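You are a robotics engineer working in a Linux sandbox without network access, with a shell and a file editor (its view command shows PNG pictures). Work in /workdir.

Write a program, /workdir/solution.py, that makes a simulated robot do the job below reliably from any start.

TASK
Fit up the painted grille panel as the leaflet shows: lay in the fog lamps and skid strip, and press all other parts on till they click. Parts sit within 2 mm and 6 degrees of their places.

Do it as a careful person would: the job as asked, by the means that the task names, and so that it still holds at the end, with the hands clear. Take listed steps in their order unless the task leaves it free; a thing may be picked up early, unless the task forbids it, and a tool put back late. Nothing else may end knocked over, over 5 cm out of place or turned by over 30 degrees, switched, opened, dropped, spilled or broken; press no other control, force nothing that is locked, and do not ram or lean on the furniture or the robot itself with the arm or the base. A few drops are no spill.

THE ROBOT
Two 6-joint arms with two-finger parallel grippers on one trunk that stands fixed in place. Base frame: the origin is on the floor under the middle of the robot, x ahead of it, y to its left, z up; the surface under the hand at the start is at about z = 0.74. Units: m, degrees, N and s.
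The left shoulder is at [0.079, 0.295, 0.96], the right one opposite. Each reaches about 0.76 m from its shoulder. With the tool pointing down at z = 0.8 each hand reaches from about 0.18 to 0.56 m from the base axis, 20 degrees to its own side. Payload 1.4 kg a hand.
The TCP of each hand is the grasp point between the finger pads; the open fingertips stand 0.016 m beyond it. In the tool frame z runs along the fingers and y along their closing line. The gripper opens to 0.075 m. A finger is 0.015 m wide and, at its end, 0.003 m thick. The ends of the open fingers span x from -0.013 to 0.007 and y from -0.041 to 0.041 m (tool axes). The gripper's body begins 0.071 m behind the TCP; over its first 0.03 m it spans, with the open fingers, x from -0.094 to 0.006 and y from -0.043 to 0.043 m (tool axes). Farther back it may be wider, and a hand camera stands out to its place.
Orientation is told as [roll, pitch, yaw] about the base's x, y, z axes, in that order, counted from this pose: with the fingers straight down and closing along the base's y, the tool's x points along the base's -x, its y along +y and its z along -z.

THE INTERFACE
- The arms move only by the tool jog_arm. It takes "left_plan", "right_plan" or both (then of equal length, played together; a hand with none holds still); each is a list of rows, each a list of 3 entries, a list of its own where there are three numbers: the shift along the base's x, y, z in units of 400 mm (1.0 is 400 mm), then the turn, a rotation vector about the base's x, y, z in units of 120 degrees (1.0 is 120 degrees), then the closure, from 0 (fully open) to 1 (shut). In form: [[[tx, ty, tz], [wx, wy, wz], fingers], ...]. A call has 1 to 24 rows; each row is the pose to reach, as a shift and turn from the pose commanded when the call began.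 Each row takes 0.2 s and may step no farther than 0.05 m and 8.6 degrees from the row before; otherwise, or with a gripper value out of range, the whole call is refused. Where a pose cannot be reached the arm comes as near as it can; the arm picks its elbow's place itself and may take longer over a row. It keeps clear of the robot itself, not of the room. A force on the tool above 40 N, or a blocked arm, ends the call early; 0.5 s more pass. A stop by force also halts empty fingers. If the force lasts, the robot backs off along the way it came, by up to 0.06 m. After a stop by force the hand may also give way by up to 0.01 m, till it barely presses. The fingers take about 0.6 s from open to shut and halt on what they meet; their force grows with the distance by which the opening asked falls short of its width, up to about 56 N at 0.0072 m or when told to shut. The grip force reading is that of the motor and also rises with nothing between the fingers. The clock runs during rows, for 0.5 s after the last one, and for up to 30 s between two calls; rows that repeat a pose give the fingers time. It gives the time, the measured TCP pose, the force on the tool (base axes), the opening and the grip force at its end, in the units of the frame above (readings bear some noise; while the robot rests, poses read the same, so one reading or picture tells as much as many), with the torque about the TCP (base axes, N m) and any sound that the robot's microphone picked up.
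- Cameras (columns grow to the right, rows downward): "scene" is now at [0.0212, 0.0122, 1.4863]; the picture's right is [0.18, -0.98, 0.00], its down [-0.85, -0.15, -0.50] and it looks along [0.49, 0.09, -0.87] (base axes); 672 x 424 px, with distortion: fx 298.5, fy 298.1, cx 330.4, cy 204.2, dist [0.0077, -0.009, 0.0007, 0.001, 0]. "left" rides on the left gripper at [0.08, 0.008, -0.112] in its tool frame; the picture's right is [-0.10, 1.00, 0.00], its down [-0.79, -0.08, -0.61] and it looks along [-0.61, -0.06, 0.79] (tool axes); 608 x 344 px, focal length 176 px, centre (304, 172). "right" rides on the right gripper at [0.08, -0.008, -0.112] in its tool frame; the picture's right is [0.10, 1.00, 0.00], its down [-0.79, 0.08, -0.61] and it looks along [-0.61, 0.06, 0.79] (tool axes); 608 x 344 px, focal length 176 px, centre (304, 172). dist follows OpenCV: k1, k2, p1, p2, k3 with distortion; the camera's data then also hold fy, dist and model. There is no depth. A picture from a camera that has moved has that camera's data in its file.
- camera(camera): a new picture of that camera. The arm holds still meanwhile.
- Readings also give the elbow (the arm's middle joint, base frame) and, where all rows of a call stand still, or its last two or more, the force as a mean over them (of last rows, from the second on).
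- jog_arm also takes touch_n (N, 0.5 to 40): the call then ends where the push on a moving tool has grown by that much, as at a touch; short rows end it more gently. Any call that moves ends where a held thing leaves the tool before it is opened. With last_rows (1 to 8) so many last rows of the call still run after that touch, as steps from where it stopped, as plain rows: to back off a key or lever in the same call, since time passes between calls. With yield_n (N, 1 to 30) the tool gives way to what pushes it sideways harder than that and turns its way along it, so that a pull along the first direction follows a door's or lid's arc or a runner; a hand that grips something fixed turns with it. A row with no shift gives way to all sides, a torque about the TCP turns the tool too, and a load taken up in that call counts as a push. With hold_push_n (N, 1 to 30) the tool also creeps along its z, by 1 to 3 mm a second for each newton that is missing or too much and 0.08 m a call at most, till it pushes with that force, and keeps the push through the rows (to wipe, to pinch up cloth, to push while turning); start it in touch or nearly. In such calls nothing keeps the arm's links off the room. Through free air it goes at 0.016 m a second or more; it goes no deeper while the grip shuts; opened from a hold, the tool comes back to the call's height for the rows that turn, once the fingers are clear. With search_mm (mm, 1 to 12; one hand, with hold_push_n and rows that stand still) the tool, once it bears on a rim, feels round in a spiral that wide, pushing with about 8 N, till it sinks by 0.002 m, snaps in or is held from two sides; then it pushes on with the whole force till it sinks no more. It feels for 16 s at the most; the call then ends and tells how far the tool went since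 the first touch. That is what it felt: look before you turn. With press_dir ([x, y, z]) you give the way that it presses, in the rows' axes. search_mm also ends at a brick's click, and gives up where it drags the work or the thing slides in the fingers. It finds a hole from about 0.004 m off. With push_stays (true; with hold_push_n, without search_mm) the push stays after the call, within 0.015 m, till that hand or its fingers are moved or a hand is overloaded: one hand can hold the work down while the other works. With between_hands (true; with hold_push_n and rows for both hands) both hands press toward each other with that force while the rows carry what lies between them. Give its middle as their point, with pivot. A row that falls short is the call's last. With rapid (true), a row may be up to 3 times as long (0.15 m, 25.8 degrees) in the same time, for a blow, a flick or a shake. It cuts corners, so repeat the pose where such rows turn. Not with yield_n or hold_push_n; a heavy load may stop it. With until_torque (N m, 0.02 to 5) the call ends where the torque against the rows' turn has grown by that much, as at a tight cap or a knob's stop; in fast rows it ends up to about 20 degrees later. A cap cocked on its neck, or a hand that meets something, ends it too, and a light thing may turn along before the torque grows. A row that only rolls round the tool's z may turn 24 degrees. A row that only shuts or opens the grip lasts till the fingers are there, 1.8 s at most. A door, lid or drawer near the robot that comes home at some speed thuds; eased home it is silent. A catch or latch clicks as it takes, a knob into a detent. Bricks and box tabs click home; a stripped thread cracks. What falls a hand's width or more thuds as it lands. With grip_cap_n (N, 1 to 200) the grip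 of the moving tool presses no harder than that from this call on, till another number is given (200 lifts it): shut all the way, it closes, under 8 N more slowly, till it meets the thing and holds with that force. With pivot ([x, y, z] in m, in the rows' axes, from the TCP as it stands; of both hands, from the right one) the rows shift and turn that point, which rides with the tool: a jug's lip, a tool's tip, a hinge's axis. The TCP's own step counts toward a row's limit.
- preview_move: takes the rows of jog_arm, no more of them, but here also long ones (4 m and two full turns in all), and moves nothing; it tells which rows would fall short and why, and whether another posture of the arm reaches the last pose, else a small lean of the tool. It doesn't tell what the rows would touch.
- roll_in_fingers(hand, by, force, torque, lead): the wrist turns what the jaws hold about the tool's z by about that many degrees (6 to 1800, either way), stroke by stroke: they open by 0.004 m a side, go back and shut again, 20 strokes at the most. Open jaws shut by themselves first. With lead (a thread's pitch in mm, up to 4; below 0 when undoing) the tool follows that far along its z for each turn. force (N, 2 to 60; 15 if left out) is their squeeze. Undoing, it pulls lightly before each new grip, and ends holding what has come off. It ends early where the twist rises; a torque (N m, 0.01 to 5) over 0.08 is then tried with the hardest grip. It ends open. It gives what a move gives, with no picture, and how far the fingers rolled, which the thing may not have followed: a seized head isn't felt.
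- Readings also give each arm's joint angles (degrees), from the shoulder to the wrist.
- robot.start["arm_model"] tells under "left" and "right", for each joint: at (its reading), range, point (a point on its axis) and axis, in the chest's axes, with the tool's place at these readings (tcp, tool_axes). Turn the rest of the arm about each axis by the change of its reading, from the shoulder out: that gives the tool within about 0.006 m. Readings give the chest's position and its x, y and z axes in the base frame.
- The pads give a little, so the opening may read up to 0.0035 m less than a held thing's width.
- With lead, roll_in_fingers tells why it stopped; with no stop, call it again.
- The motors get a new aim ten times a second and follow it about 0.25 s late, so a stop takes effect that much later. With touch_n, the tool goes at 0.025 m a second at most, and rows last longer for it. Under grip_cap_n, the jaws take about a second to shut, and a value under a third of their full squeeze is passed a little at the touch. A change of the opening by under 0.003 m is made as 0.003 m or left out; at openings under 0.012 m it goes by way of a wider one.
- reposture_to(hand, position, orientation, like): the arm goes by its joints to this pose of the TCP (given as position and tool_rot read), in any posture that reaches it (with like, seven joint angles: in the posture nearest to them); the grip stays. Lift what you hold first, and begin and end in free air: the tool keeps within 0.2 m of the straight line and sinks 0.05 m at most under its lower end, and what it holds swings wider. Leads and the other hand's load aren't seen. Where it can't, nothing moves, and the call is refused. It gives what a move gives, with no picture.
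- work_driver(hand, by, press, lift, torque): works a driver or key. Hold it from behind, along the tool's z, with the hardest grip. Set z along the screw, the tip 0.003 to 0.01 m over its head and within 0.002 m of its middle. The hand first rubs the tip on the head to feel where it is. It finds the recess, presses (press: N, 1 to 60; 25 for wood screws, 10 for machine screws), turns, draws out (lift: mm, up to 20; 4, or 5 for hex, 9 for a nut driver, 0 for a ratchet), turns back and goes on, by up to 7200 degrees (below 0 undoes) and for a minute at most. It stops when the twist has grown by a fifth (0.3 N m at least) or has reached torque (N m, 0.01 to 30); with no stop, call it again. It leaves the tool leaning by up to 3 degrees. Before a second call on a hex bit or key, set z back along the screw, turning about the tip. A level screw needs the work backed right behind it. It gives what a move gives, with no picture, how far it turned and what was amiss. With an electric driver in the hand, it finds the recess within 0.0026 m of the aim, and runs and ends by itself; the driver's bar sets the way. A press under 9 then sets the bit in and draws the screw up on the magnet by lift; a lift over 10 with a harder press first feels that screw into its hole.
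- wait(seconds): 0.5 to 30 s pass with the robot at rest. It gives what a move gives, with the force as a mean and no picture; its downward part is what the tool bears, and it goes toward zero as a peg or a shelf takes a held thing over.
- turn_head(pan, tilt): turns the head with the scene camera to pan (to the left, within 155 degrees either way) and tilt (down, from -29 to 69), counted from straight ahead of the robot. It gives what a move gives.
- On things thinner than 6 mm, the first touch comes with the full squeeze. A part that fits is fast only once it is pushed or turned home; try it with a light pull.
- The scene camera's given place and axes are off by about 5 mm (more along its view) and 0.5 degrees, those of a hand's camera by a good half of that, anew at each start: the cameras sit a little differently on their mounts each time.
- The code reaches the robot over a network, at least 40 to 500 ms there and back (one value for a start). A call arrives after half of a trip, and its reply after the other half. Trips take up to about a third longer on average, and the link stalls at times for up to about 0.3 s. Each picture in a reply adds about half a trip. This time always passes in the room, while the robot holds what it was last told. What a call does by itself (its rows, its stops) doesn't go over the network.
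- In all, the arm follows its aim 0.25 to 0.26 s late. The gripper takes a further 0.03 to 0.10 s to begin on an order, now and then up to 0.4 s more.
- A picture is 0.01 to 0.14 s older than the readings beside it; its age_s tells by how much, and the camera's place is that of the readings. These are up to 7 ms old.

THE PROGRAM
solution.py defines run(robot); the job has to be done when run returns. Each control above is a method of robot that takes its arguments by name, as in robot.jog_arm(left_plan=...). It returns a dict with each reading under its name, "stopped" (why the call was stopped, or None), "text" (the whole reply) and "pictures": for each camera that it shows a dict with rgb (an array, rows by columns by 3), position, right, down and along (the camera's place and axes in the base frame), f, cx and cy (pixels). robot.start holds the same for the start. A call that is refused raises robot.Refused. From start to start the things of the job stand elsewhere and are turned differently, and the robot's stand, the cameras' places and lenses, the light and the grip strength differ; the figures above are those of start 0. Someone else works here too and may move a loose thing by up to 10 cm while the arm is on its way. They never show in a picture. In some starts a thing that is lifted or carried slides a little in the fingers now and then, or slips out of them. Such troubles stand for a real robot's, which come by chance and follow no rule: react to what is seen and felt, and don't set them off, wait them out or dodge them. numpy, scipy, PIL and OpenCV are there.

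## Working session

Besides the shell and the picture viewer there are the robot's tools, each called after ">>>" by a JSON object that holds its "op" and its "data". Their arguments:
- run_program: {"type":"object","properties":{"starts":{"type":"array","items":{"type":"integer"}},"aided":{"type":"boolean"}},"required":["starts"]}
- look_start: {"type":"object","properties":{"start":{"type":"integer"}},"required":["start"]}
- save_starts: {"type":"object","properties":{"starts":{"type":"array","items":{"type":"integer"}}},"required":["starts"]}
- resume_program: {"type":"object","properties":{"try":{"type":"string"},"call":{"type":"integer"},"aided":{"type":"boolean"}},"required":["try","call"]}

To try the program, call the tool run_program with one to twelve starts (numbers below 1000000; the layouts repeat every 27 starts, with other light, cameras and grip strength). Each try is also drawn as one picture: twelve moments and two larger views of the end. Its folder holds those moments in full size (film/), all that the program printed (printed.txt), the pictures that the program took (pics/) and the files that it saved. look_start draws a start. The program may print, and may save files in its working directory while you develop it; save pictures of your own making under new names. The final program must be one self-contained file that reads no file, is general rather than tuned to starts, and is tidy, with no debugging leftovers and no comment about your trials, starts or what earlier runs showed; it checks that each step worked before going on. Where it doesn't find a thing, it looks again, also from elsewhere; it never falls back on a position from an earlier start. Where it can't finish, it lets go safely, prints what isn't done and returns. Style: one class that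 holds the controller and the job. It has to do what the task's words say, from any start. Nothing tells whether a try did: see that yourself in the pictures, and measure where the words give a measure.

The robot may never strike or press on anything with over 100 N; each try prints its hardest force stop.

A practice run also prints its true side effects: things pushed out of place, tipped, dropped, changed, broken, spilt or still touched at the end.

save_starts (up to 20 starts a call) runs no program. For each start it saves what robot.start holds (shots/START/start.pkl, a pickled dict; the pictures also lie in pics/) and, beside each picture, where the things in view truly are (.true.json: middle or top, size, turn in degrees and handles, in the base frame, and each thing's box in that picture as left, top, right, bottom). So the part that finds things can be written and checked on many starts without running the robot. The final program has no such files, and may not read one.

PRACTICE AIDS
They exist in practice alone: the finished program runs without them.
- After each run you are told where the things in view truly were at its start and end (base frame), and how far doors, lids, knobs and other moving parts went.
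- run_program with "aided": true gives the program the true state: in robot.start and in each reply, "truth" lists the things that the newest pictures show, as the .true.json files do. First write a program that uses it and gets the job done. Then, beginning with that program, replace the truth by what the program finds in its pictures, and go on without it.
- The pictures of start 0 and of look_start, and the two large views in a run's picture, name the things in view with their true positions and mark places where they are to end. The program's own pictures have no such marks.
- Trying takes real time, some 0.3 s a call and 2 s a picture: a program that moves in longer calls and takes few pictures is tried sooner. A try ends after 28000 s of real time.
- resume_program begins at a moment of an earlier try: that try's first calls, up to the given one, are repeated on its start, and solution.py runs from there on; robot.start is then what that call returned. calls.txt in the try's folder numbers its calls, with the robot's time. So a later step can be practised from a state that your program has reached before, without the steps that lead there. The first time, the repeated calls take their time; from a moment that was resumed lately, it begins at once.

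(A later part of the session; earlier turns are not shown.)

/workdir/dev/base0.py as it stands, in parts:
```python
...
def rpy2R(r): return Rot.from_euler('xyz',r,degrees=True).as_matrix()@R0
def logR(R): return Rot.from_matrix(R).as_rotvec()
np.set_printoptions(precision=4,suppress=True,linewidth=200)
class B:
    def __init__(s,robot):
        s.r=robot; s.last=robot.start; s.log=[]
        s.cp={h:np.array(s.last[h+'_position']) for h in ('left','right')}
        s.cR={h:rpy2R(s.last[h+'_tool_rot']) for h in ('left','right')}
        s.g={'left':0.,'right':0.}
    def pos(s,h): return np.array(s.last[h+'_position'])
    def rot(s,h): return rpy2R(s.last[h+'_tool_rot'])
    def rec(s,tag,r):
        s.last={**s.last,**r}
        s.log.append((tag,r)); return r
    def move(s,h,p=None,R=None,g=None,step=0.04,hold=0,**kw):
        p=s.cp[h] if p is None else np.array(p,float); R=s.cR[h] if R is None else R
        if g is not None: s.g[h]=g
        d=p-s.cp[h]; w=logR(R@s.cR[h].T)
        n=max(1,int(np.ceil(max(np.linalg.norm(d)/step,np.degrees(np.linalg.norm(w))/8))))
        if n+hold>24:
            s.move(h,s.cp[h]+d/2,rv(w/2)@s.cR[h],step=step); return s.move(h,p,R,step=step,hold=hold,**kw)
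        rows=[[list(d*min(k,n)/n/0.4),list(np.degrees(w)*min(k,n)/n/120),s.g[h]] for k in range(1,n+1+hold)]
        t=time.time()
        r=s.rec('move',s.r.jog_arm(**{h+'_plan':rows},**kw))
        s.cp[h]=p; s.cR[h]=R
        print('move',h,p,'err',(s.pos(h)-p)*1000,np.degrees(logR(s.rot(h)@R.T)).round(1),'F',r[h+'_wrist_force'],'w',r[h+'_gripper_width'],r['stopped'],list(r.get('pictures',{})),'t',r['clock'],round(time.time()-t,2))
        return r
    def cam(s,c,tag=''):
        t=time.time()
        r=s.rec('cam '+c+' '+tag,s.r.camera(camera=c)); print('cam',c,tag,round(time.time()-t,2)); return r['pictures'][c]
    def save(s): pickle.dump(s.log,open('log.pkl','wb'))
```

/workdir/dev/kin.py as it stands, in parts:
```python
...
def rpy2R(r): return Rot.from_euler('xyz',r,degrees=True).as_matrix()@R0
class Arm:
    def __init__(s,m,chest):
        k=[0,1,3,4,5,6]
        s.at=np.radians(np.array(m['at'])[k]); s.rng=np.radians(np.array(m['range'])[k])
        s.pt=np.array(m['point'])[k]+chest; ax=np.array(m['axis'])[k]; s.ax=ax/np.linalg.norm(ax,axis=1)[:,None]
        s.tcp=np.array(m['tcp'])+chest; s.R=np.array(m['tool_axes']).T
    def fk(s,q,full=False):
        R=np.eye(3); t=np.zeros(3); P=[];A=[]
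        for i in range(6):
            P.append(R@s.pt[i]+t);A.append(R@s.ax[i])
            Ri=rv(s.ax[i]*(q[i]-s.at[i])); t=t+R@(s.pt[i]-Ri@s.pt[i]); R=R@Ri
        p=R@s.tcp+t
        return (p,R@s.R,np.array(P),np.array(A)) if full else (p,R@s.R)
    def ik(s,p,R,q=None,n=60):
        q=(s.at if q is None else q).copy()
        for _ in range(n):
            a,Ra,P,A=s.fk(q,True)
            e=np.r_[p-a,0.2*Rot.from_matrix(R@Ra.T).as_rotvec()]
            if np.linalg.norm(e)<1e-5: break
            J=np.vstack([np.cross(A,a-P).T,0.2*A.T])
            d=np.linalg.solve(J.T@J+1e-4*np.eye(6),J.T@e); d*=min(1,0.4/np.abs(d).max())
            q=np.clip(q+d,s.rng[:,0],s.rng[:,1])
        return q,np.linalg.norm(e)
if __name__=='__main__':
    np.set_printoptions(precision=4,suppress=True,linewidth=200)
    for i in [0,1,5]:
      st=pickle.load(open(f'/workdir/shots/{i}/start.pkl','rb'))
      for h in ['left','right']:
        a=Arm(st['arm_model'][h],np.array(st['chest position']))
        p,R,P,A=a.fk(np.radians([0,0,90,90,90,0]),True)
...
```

View /workdir/v/a.png

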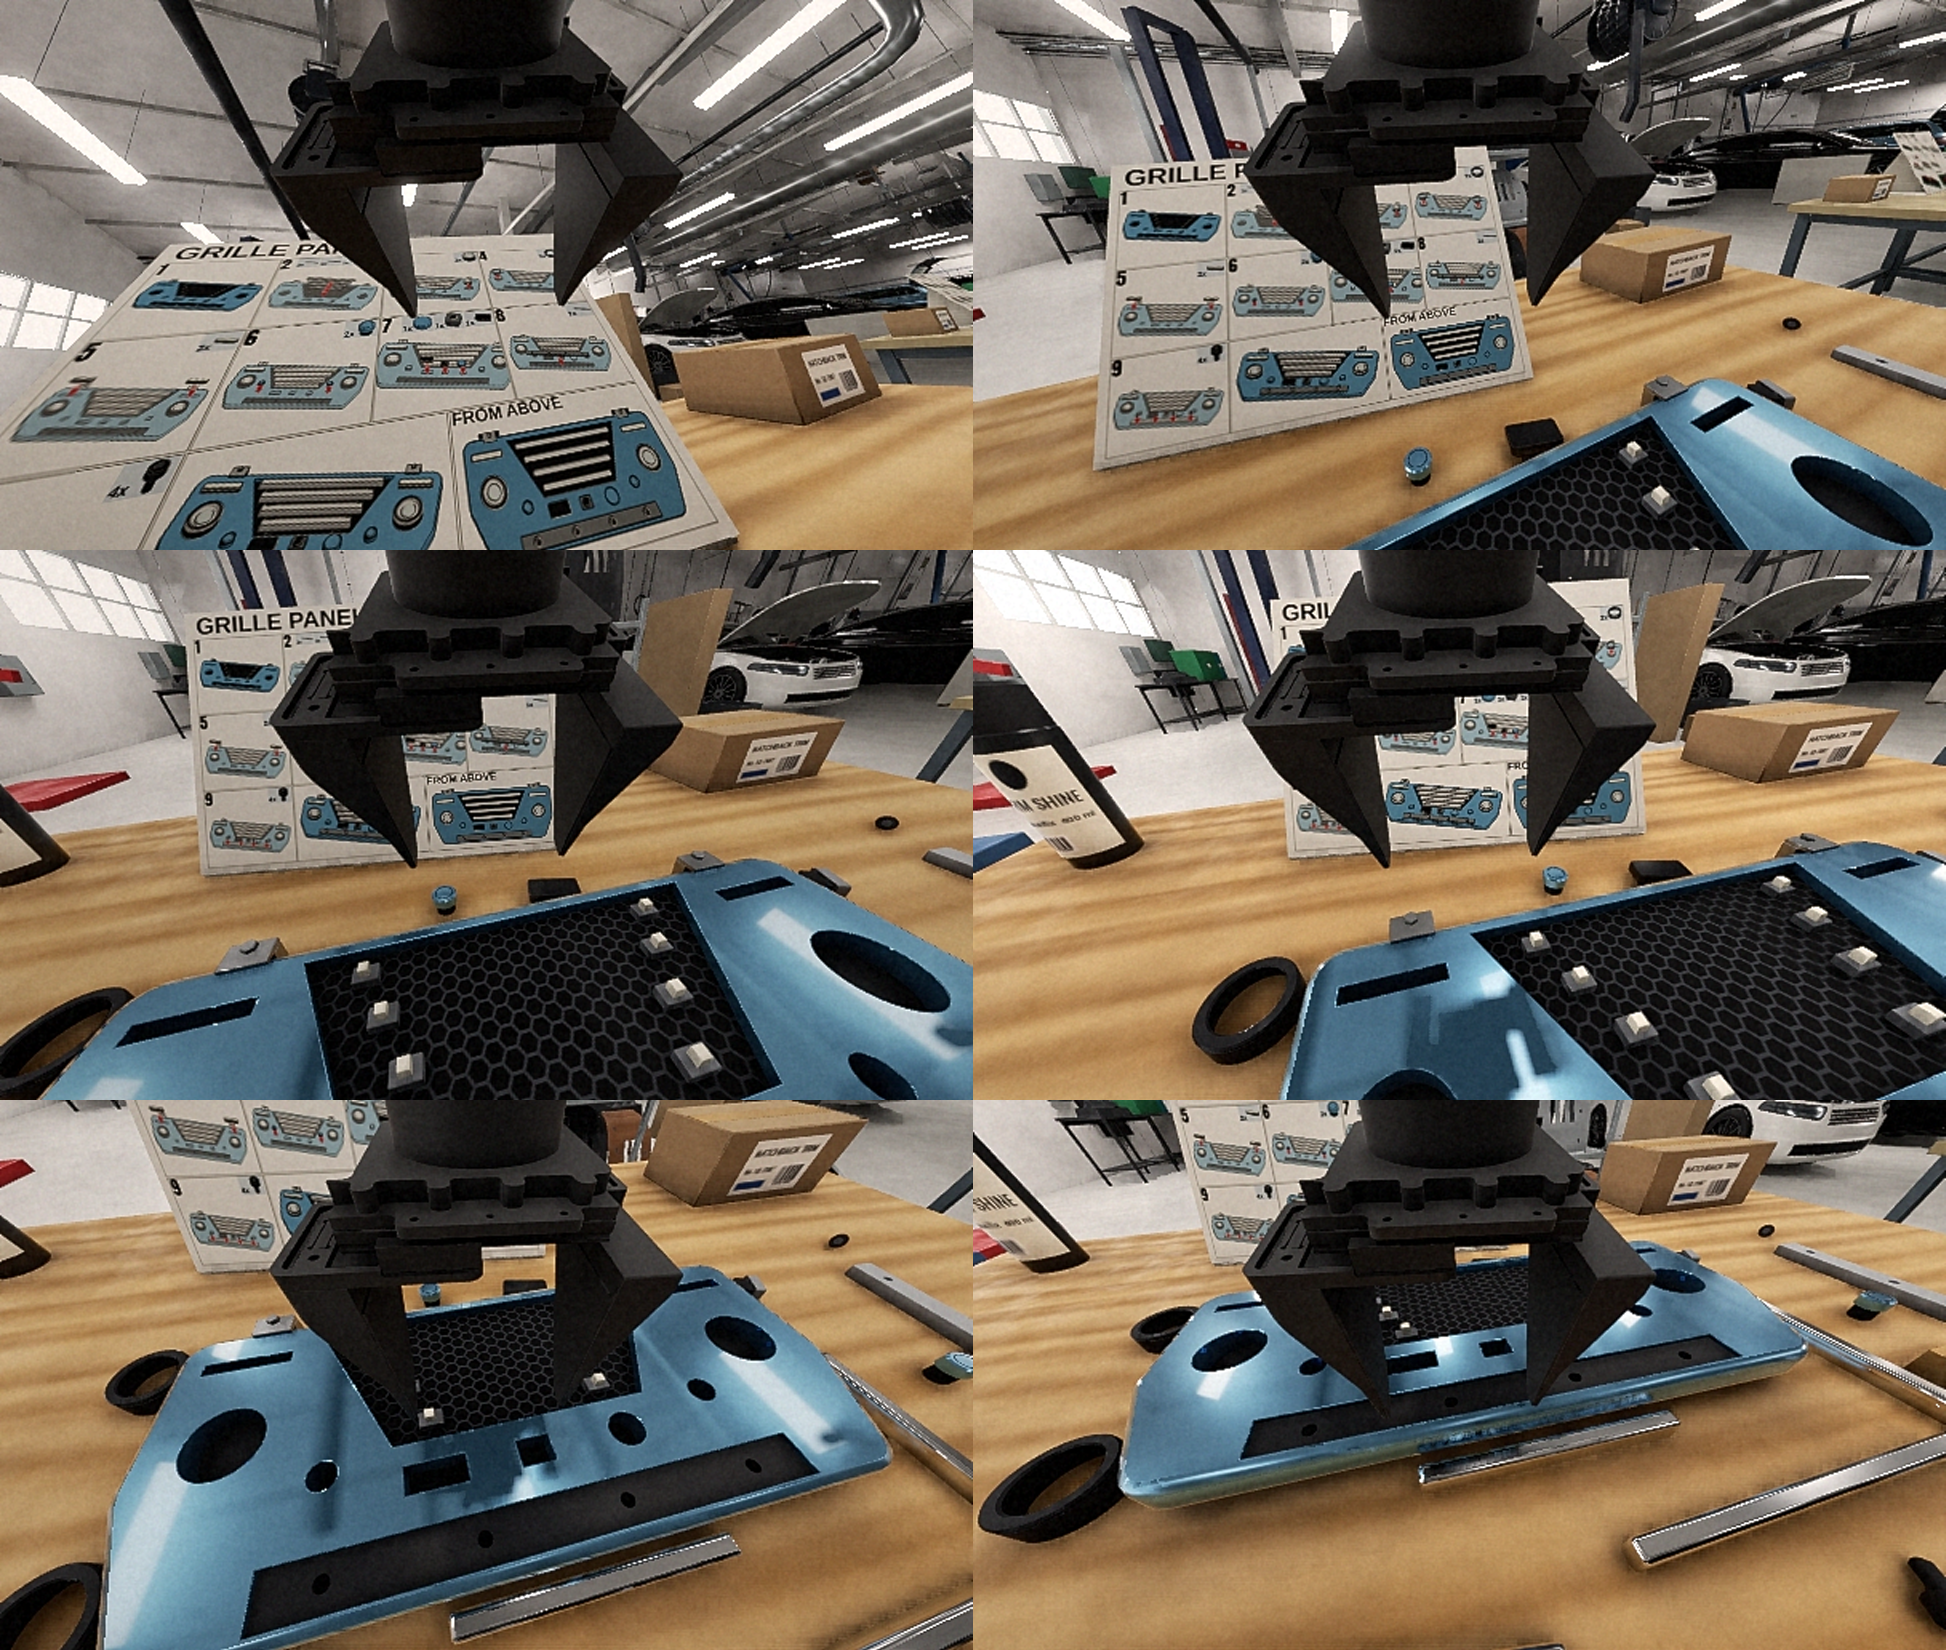

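View /workdir/v/b.png

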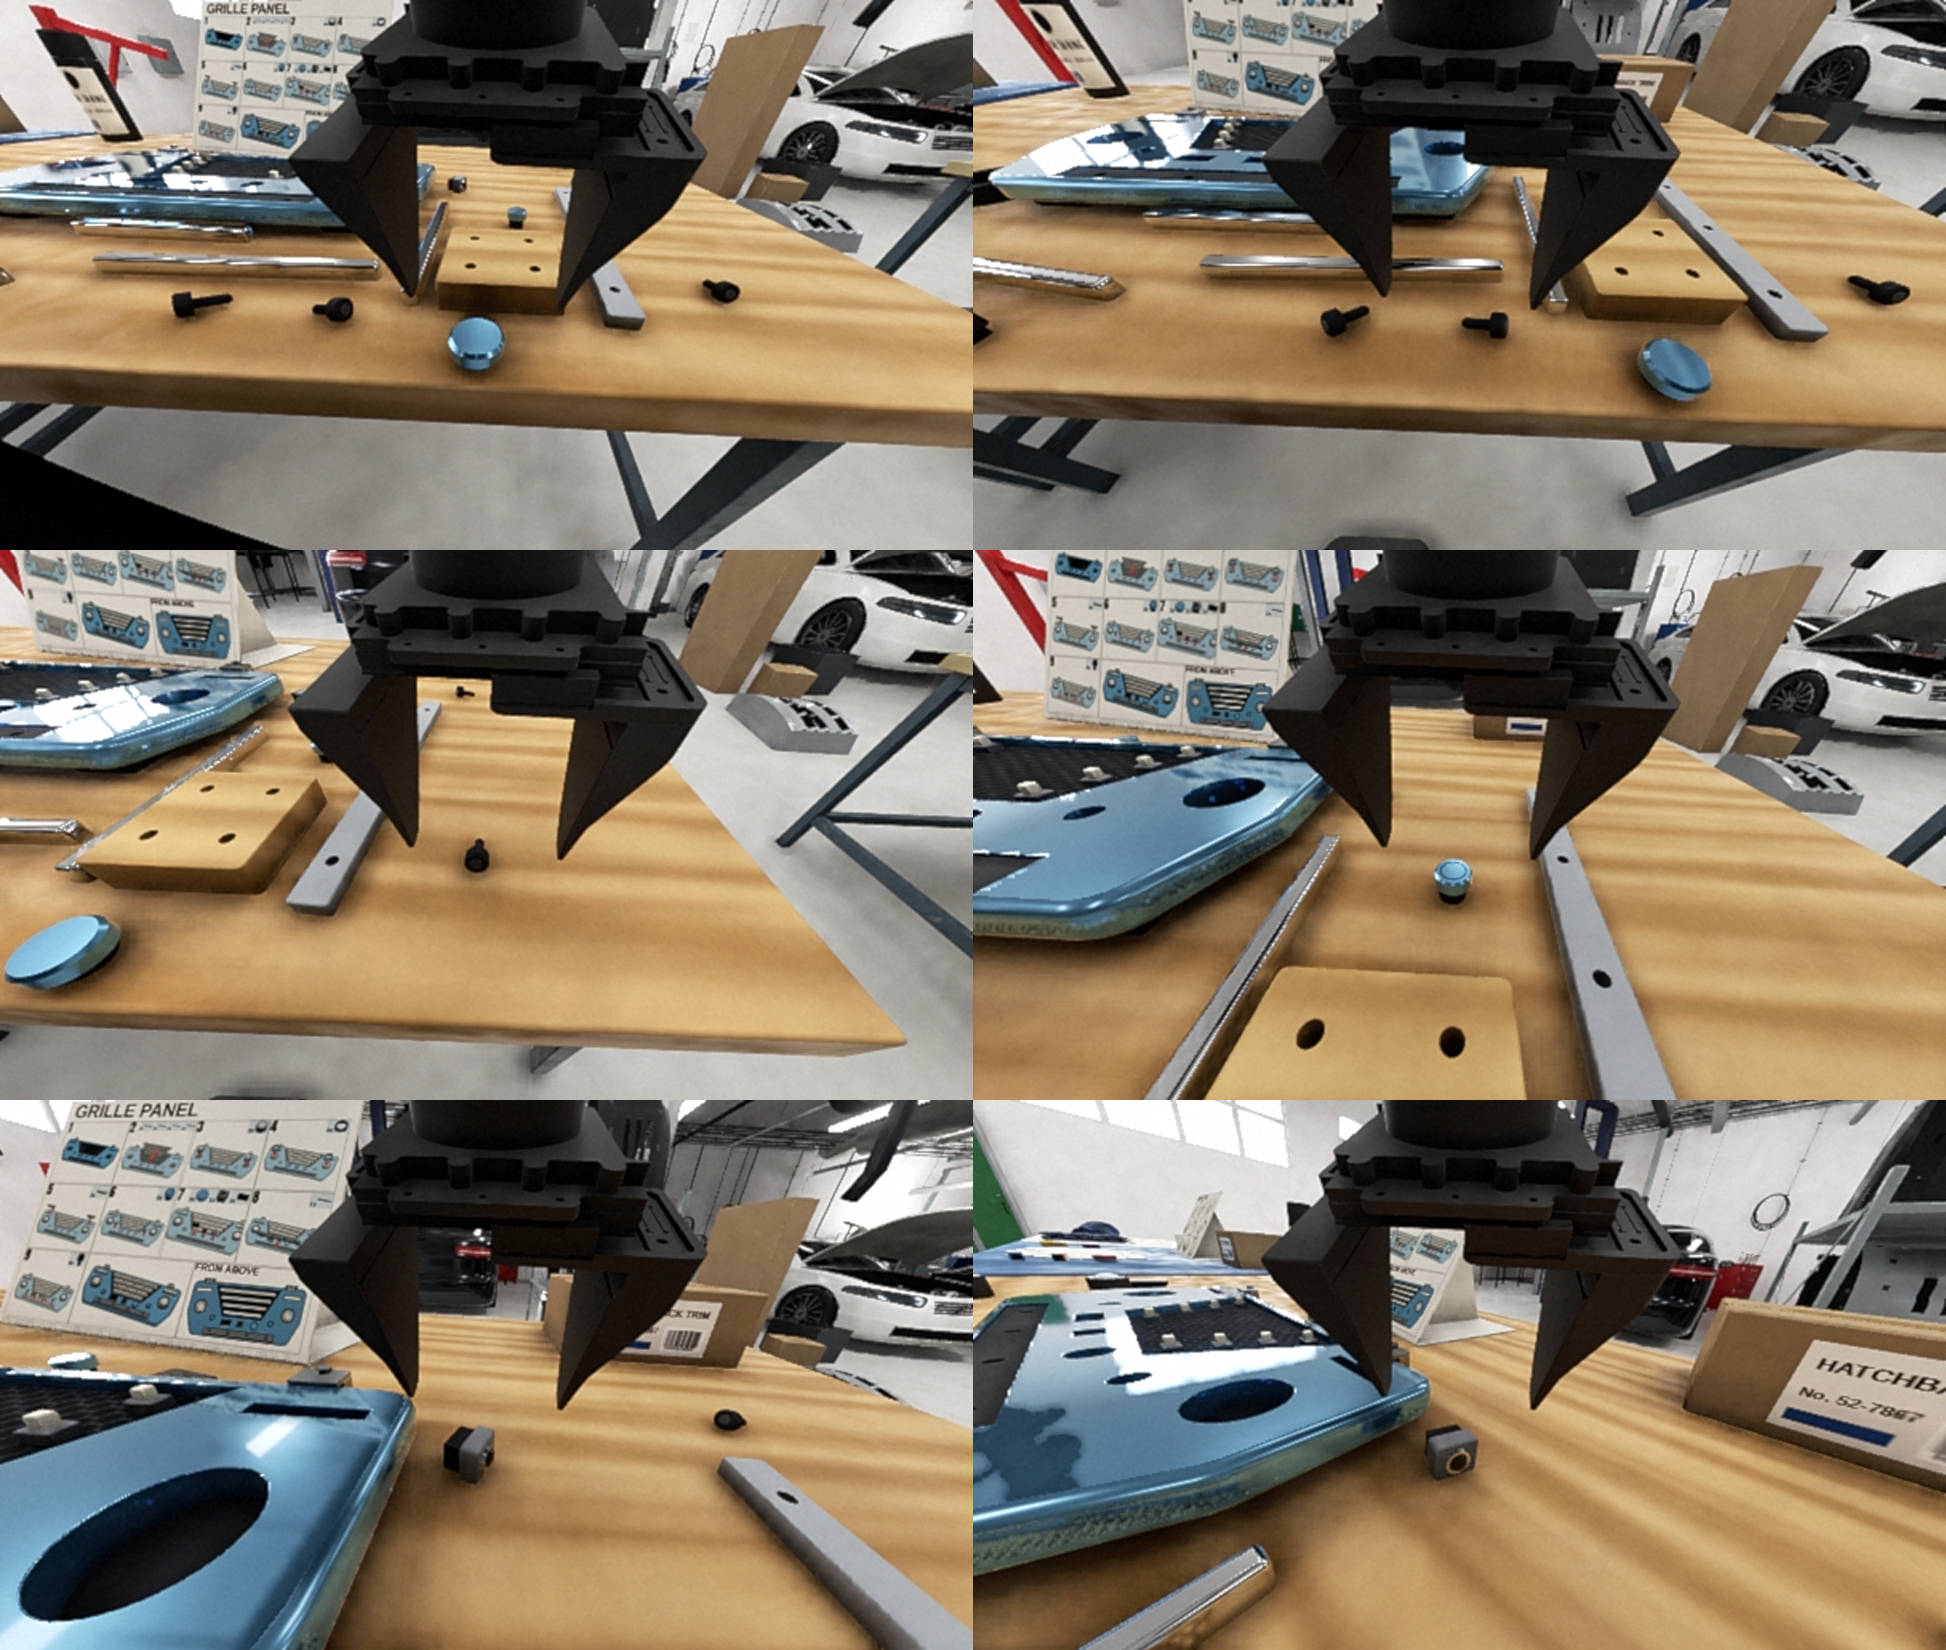

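```bash
cd /workdir
cat > dev/vis0.py <<'EOF'
import numpy as np, cv2, pickle, json
from scipy.spatial.transform import Rotation as Rot
np.set_printoptions(precision=4,suppress=True,linewidth=200)
def rv(v): return Rot.from_rotvec(v).as_matrix()
class Cam:
    def __init__(s,d):
        s.rgb=d['rgb']; s.p=np.array(d['position'],float); R=np.array([d['right'],d['down'],d['along']],float).T
        u,_,vt=np.linalg.svd(R); s.R=u@vt
        s.f=np.array([d['f'],d.get('fy',d['f'])]); s.c=np.array([d['cx'],d['cy']])-0.5; s.k=np.array(d.get('dist',np.zeros(5)),float)
    def proj(s,P,p=None,R=None):
        p=s.p if p is None else p; R=s.R if R is None else R
        Q=(np.asarray(P)-p)@R; z=np.maximum(Q[...,2],1e-3); x=Q[...,0]/z; y=Q[...,1]/z
        if s.k.any():
            r=np.minimum(x*x+y*y,4); k=s.k; m=1+k[0]*r+k[1]*r*r+k[4]*r**3
            x,y=x*m+2*k[2]*x*y+k[3]*(r+2*x*x),y*m+k[2]*(r+2*y*y)+2*k[3]*x*y
        return np.stack([x,y],-1)*s.f+s.c
    def ray(s,uv):
        uv=np.asarray(uv,float).reshape(-1,1,2)
        K=np.array([[s.f[0],0,s.c[0]],[0,s.f[1],s.c[1]],[0,0,1]])
        n=cv2.undistortPoints(uv,K,s.k).reshape(-1,2)
        return np.c_[n,np.ones(len(n))]@s.R.T
    def onz(s,uv,z):
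        d=s.ray(uv); return s.p+d*((z-s.p[2])/d[:,2])[:,None]
    def warp(s,o,ex,ey,W,H,res):
        gx,gy=np.meshgrid((np.arange(W)-W/2+.5)*res,(np.arange(H)-H/2+.5)*res)
        uv=s.proj(np.asarray(o)+gx[...,None]*np.asarray(ex)+gy[...,None]*np.asarray(ey)).astype(np.float32)
        return cv2.remap(s.rgb,uv[...,0],uv[...,1],cv2.INTER_CUBIC)
def pics(path):
    out=[]
    for tag,r in pickle.load(open(path,'rb')):
        for k,v in r.get('pictures',{}).items(): out.append((k,v))
    return out
def save(n,im): cv2.imwrite('/workdir/v/'+n+'.png',im[...,::-1] if im.ndim==3 else im)
EOF
cat > /tmp/a.py <<'EOF'
import sys; sys.path.insert(0,'/workdir/dev')
from vis0 import *
P=pics('/workdir/runs/004_start0/log.pkl')
c=Cam(P[0][1])
a=np.radians(1.5)
im=c.warp([0.47,0.10,0.77],[np.sin(a),-np.cos(a),0],[-np.cos(a),-np.sin(a),0],1400,700,0.0004).copy()
for x in range(-250,251,50): cv2.line(im,(int(700+x*2.5),0),(int(700+x*2.5),699),(255,0,0),1); cv2.putText(im,str(x),(int(700+x*2.5)+2,12),0,.45,(255,0,0))
for y in range(-100,101,50): cv2.line(im,(0,int(350+y*2.5)),(1399,int(350+y*2.5)),(255,0,0),1); cv2.putText(im,str(-y),(2,int(350+y*2.5)-2),0,.45,(255,0,0))
save('a',im)
for i in range(27):
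    s=pickle.load(open(f'/workdir/shots/{i}/start.pkl','rb'))
    print(i,[(round(v['f']),v['cx'],v['cy'],'dist' in v,v['rgb'].shape[:2]) for v in s['pictures'].values()],s['pictures']['scene']['position'],s['head pan, tilt'],s['chest position']) if i%4==0 else 0
EOF
python3 /tmp/a.py
```

```text
0 [(298, 330.4, 204.2, True, (424, 672)), (176, 304.0, 172.0, False, (344, 608)), (176, 304.0, 172.0, False, (344, 608))] [0.0212 0.0122 1.4863] [10.3, 60.2] [0.0001, -0.0001, 0.9597]
4 [(326, 330.4, 204.2, True, (424, 672)), (176, 304.0, 172.0, False, (344, 608)), (176, 304.0, 172.0, False, (344, 608))] [ 0.0228 -0.0019  1.487 ] [-1.6, 59.6] [0.0001, -0.0002, 0.96]
8 [(275, 330.4, 204.2, True, (424, 672)), (176, 304.0, 172.0, False, (344, 608)), (176, 304.0, 172.0, False, (344, 608))] [ 0.0212 -0.0043  1.4854] [-3.7, 60.9] [-0.0, -0.0001, 0.9599]
12 [(285, 330.4, 204.2, True, (424, 672)), (176, 304.0, 172.0, False, (344, 608)), (176, 304.0, 172.0, False, (344, 608))] [0.0155 0.0181 1.4824] [16.4, 63.5] [-0.0, -0.0002, 0.96]
16 [(345, 330.4, 204.2, True, (424, 672)), (176, 304.0, 172.0, False, (344, 608)), (176, 304.0, 172.0, False, (344, 608))] [ 0.0181 -0.0016  1.4824] [-1.4, 63.5] [-0.0001, -0.0003, 0.96]
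20 [(336, 330.4, 204.2, True, (424, 672)), (176, 304.0, 172.0, False, (344, 608)), (176, 304.0, 172.0, False, (344, 608))] [0.0185 0.0076 1.4832] [6.7, 62.8] [0.0, -0.0001, 0.9601]
24 [(308, 330.4, 204.2, True, (424, 672)), (176, 304.0, 172.0, False, (344, 608)), (176, 304.0, 172.0, False, (344, 608))] [0.0226 0.0082 1.4873] [6.8, 59.4] [-0.0, -0.0001, 0.96]
```

View /workdir/v/a.png

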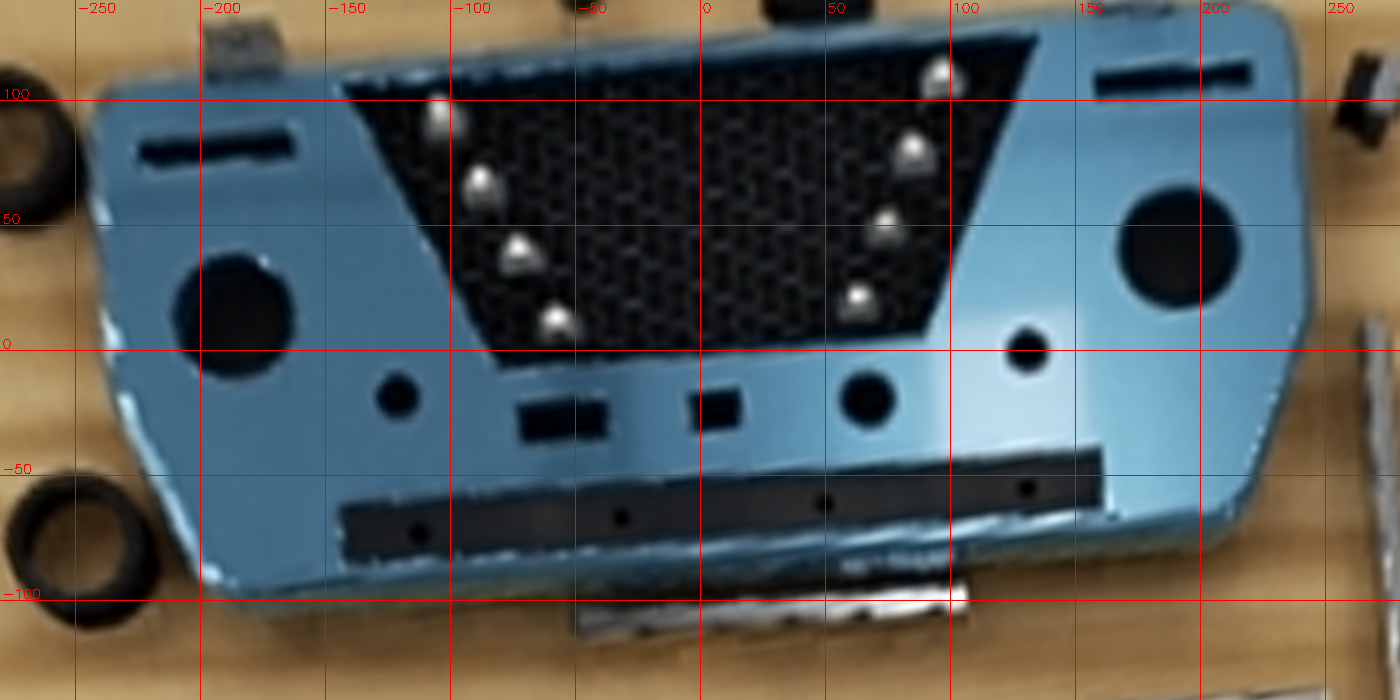

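```bash
cd /workdir; cat > dev/panel0.py <<'EOF'
from vis0 import *
from scipy.ndimage import map_coordinates
PAR=dict(fogu=188,fogv=13,fogr=24.5,runu=190,runv=80,runa=31,runb=5,senu=125,senv=-23,senr=8.5,radu=-61,radv=-38,rada=18,radb=8,camu=0,camv=-38,cama=10,camb=8,towu=60,towv=-38,towr=11,strv=-77,stra=151,strb=12.5,gu1=138,gv1=101,gu0=85.5,gv0=-14.5)
def circ(u,v,r,n): 
    a=np.linspace(0,2*np.pi,n,endpoint=False); return np.c_[u+r*np.cos(a),v+r*np.sin(a)]
def rect(u,v,a,b): return np.array([[u-a,v-b],[u+a,v-b],[u+a,v+b],[u-a,v+b]])
def shapes(P):
    g=P
    return dict(fogL=circ(-g['fogu'],g['fogv'],g['fogr'],40),fogR=circ(g['fogu'],g['fogv'],g['fogr'],40),
      runL=rect(-g['runu'],g['runv'],g['runa'],g['runb']),runR=rect(g['runu'],g['runv'],g['runa'],g['runb']),
      senL=circ(-g['senu'],g['senv'],g['senr'],20),senR=circ(g['senu'],g['senv'],g['senr'],20),
      rad=rect(g['radu'],g['radv'],g['rada'],g['radb']),cam=rect(g['camu'],g['camv'],g['cama'],g['camb']),tow=circ(g['towu'],g['towv'],g['towr'],24),
      strip=rect(0,g['strv'],g['stra'],g['strb']),gr=np.array([[-g['gu0'],g['gv0']],[g['gu0'],g['gv0']],[g['gu1'],g['gv1']],[-g['gu1'],g['gv1']]]))
S0=shapes(PAR)
def samples(P):
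    X=[];N=[];I=[]
    for j,(k,s) in enumerate(shapes(P).items()):
        for i in range(len(s)):
            a,b=s[i],s[(i+1)%len(s)]; L=np.linalg.norm(S0[k][(i+1)%len(s)]-S0[k][i]); t=(b-a)/np.linalg.norm(b-a)
            if len(s)>4: c=s.mean(0); X.append(a);N.append((a-c)/np.linalg.norm(a-c));I.append(j); continue
            n=max(1,int((L-4)/3.5))
            for f in (2+(np.arange(n)+.5)/n*(L-4))/L: X.append(a+f*(b-a));N.append([t[1],-t[0]]);I.append(j)
    return np.c_[np.array(X),np.zeros(len(X))]/1000,np.c_[np.array(N),np.zeros(len(X))],np.array(I)
OUT=np.array([[-205,-100],[205,-100],[238,-20],[238,105],[-238,105],[-238,-20]])
def panelR(yaw): return rv([0,0,yaw-np.pi/2])
def find_panel(c,z=0.775):
    res=.004
    im=c.warp([0.5,0,z],[0,-1,0],[-1,0,0],300,180,res).astype(np.float32)
    blue=np.clip((im[...,2]-im[...,0])/(im.sum(-1)/3+20)*4,-1,1)
    best=(-1e9,)
    for a in np.radians(np.arange(-30,31,1.5)):
        T=np.zeros((110,150),np.float32); M=np.array([[np.cos(a),-np.sin(a)],[np.sin(a),np.cos(a)]])
        f=lambda s:np.int32(np.round(((s@M.T)/1000/res*[1,-1]+[74.5,54.5])*16))
        cv2.fillPoly(T,[f(OUT*[1.08,1.16])],-1,shift=4);cv2.fillPoly(T,[f(OUT)],1,shift=4)
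        for s in S0.values(): cv2.fillPoly(T,[f(s)],-.5,shift=4)
        m=cv2.matchTemplate(blue,T,cv2.TM_CCORR); _,v,_,l=cv2.minMaxLoc(m)
        if v>best[0]: best=(v,a,l)
    v,a,l=best
    return np.array([0.5-(l[1]+55-90)*res,-(l[0]+75-150)*res,z]),a,v
def measure(c,gray,X,N,p,R,L):
    T=np.cross([0,0,1.],N)
    uv=c.proj(X,p,R); t=c.proj(X+T*1e-4,p,R)-uv; n=np.c_[t[:,1],-t[:,0]]; n/=np.linalg.norm(n,axis=1)[:,None]+1e-12
    n*=np.sign(((c.proj(X+N*1e-4,p,R)-uv)*n).sum(1))[:,None]
    s=np.arange(-L-1,L+1.01,.5); q=uv[:,None]+s[:,None]*n[:,None]
    prof=map_coordinates(gray,[q[...,1],q[...,0]],order=1,mode='nearest')
    g=prof[:,2:]-prof[:,:-2]; s=s[1:-1]
    k=np.clip(g.argmax(1),1,len(s)-2); i=np.arange(len(X))
    a,b,d=g[i,k-1],g[i,k],g[i,k+1]; off=s[k]+.5*np.clip(.5*(a-d)/np.minimum(a-2*b+d,-1e-6),-1,1)
    H,W=gray.shape
    ok=(b>10)&(uv[:,0]>3)&(uv[:,0]<W-4)&(uv[:,1]>3)&(uv[:,1]<H-4)&(((X-p)@R)[:,2]>.02)
    return uv,n,off,ok,b
def fit(c,X,N,p,R,mask=None,Ls=(8,5,3,2,2),prior=(.02,.1)):
    gray=cv2.GaussianBlur(c.rgb[...,2].astype(np.float32),(0,0),.6)
    p0,R0=p.copy(),R.copy()
    for L in Ls:
        uv,n,off,ok,b=measure(c,gray,X,N,p,R,L)
        if mask is not None: ok&=~mask[np.clip(uv[:,1].astype(int),0,mask.shape[0]-1),np.clip(uv[:,0].astype(int),0,mask.shape[1]-1)]
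        tgt=uv+off[:,None]*n
        for it in range(4):
            f=lambda d:((c.proj(X,p+d[:3],rv(d[3:])@R)-tgt)*n).sum(1)
            r=f(np.zeros(6)); J=np.array([(f(e*1e-5)-r)/1e-5 for e in np.eye(6)]).T
            w=ok/(1+(r/(L*.2))**2)
            Pw=np.diag(np.repeat(1/np.array(prior)**2,3)); e=np.r_[p-p0,Rot.from_matrix(R@R0.T).as_rotvec()]
            d=-np.linalg.solve(J.T@(w[:,None]*J)+Pw,J.T@(w*r)+Pw@e); p=p+d[:3];R=rv(d[3:])@R
    r=f(np.zeros(6))
    return p,R,dict(tgt=tgt,n=n,ok=ok,r=r,good=ok&(abs(r)<.8))
EOF
cat > /tmp/a.py <<'EOF'
import sys; sys.path.insert(0,'/workdir/dev')
from panel0 import *
X,N,I=samples(PAR); out={}
for i in range(27):
    s=pickle.load(open(f'/workdir/shots/{i}/start.pkl','rb')); c=Cam(s['pictures']['scene'])
    o,a,v=find_panel(c); Rp=panelR(a)
    p,R,m=fit(c,X,N,(c.p-o)@Rp,Rp.T@c.R,Ls=(4,3,2,2))
    Rp=c.R@R.T; o=c.p-Rp@p
    print(i,o,'yaw %.1f'%(np.degrees(np.arctan2(Rp[1,0],Rp[0,0]))+90),Rp[:2,2],round(v),m['good'].sum(),m['r'][m['good']].std().round(2)); out[i]=(o,a)
pickle.dump(out,open('/workdir/dev/panels.pkl','wb'))
EOF
python3 /tmp/a.py
```

```text
0 [0.4808 0.0961 0.7755] yaw 5.6 [0.0056 0.0013] 3074 593 0.23
1 [ 0.4491 -0.1256  0.7651] yaw -5.9 [ 0.0196 -0.0096] 3054 564 0.23
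2 [ 0.471  -0.0008  0.7565] yaw 5.3 [0.0218 0.0087] 2787 517 0.24
3 [0.5323 0.0119 0.7679] yaw 5.5 [0.0157 0.008 ] 2823 575 0.24
4 [ 0.4861 -0.0174  0.7655] yaw -5.4 [0.0109 0.0014] 2917 551 0.24
5 [ 0.5386 -0.024   0.7685] yaw 0.8 [ 0.0065 -0.0054] 2816 550 0.25
6 [ 0.4879 -0.0514  0.7661] yaw -3.7 [ 0.0218 -0.0069] 1809 382 0.27
7 [0.454  0.0022 0.767 ] yaw -0.7 [ 0.0175 -0.0096] 3387 596 0.23
8 [0.4593 0.0447 0.7635] yaw 2.1 [ 0.0177 -0.0001] 2695 549 0.26
9 [0.5756 0.0095 0.7673] yaw -0.4 [0.0098 0.0028] 2377 483 0.22
10 [ 0.4758 -0.0422  0.7598] yaw -4.5 [0.0066 0.0001] 2322 405 0.25
11 [0.5209 0.1822 0.7641] yaw -0.5 [ 0.0041 -0.003 ] 2980 546 0.22
12 [0.4097 0.0843 0.7699] yaw 5.3 [ 0.0196 -0.0037] 3382 616 0.23
13 [ 0.4781 -0.003   0.7658] yaw -2.5 [ 0.0162 -0.0049] 2158 464 0.25
14 [0.4894 0.0079 0.7698] yaw 5.5 [0.0142 0.0073] 2862 476 0.25
15 [ 0.4431 -0.0383  0.7662] yaw 3.5 [0.0171 0.0016] 3599 626 0.23
16 [ 0.4386 -0.0125  0.7638] yaw -5.0 [0.0145 0.003 ] 2501 442 0.26
17 [0.4881 0.0613 0.762 ] yaw 0.4 [0.0151 0.0044] 2846 532 0.23
18 [0.4159 0.0912 0.7723] yaw 5.0 [0.012  0.0005] 3508 607 0.26
19 [ 0.4518 -0.0895  0.7677] yaw 0.6 [0.0213 0.0109] 2383 489 0.24
20 [0.5048 0.0013 0.7716] yaw -6.6 [ 0.0112 -0.0054] 1758 366 0.28
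21 [0.4625 0.0596 0.7639] yaw 6.4 [ 0.0172 -0.0017] 3465 623 0.24
22 [ 0.573  -0.0842  0.7632] yaw 1.8 [0.0197 0.0007] 3437 626 0.23
23 [0.4794 0.0316 0.7691] yaw -2.8 [ 0.0191 -0.0008] 3107 560 0.24
24 [0.4962 0.1373 0.7754] yaw 6.5 [ 0.0101 -0.0075] 2814 466 0.23
25 [ 0.4741 -0.138   0.7634] yaw -2.7 [ 0.0142 -0.0079] 2525 508 0.25
26 [ 0.5068 -0.0666  0.7649] yaw -2.1 [ 0.0238 -0.0172] 2299 482 0.25
```

```bash
cd /workdir
python3 - <<'EOF'
s=open('/workdir/dev/base0.py').read()
s=s.replace("        s.cp[h]=p; s.cR[h]=R\n        print('move'","        s.cp[h]=p; s.cR[h]=R\n        if r['stopped'] or 'out of reach' in r['text']: s.cp[h]=s.pos(h); s.cR[h]=s.rot(h); print('SHORT',[l for l in r['text'].split('\\n') if 'reach' in l])\n        if s.verbose: print('move'").replace("class B:\n","class B:\n    verbose=True\n").replace("; print('cam',c,tag,round(time.time()-t,2))","")
open('/workdir/dev/base0.py','w').write(s)
k=open('/workdir/dev/kin.py').read()
open('/workdir/dev/kinlib.py','w').write(k[k.index('class Arm'):k.index("if __name__")])
EOF
cat > dev/e2.py <<'EOF'
def run(robot):
    b=B(robot); b.verbose=False
    st=robot.start
    pan={10.3:(0.48,0.096),-10.8:(0.449,-0.125)}[st['head pan, tilt'][0]]
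    rng=np.random.default_rng(1)
    b.move('right',[0.12,-0.55,1.0],rpy2R([0,0,-70])); b.move('left',[0.12,0.55,1.0],rpy2R([0,0,70])); b.cam('scene')
    for h,sg in (('left',1),('right',-1)):
        A=Arm(st['arm_model'][h],np.array(st['chest position']))
        b.move(h,[0.35,0.25*sg,0.92],rpy2R([0,0,0]))
        yaws=np.r_[np.linspace(0,-100,10),np.linspace(-100,90,18),np.linspace(80,0,4)]*sg
        for yaw in yaws:
            for t in range(300):
                p=np.array([pan[0]+rng.uniform(-.1,.1),pan[1]+rng.uniform(-.2,.2),rng.uniform(.815,.88)])
                R=rpy2R([rng.uniform(-15,15),rng.uniform(-38,20),yaw])
                q,e=A.ik(p,R,np.radians([0,30,70,50,90,0]))
                cam=p+R@[.08,0,-.112]; look=R@[-.45,0,.89]; hit=cam+look*(0.77-cam[2])/look[2]
                if e<1e-4 and .3<q[2]<2.3 and abs(hit[0]-pan[0])<.11 and abs(hit[1]-pan[1])<.24 and cam[2]>.86 and np.all(q>A.rng[:,0]+.1) and np.all(q<A.rng[:,1]-.1): break
            else: continue
            b.move(h,p,R,hold=1); b.cam(h)
        b.move(h,[0.45,0.15*sg,0.84],rpy2R([0,-15,0]),hold=1)
        if h=='left':
            b.verbose=True
            for ax in range(3):
                for d in [1,1,1,1,-1,-1,-1,-1,-1,-1]:
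                    b.move(h,b.cp[h]+np.eye(3)[ax]*d*.001)
                    if ax==0: b.cam(h,'small')
            b.verbose=False
        b.move(h,[0.3,0.3*sg,0.92],rpy2R([0,0,0]))
        if h=='left':
            out=[]
            for i in range(120):
                for t in range(300):
                    p=np.array([rng.uniform(.15,.36),rng.uniform(-.1,.5),rng.uniform(.745,.85)])
                    R=rpy2R([rng.uniform(-10,10),rng.uniform(-40,30),rng.uniform(-130,130)])
                    q,e=A.ik(p,R,np.radians([0,30,70,50,90,0]))
                    if e<1e-4 and q[2]>2.2: break
                r=robot.preview_move(left_plan=[[list((p-b.cp[h])/.4),list(np.degrees(logR(R@b.cR[h].T))/120),0]])
                out.append((p,R,q,r['text']))
            pickle.dump(out,open('prev.pkl','wb'))
        b.move(h,[0.12,0.55*sg,1.0],rpy2R([0,0,70*sg]))
    b.save()
EOF
cat dev/base0.py dev/kinlib.py dev/e2.py > solution.py
```

```text
(no output)
```

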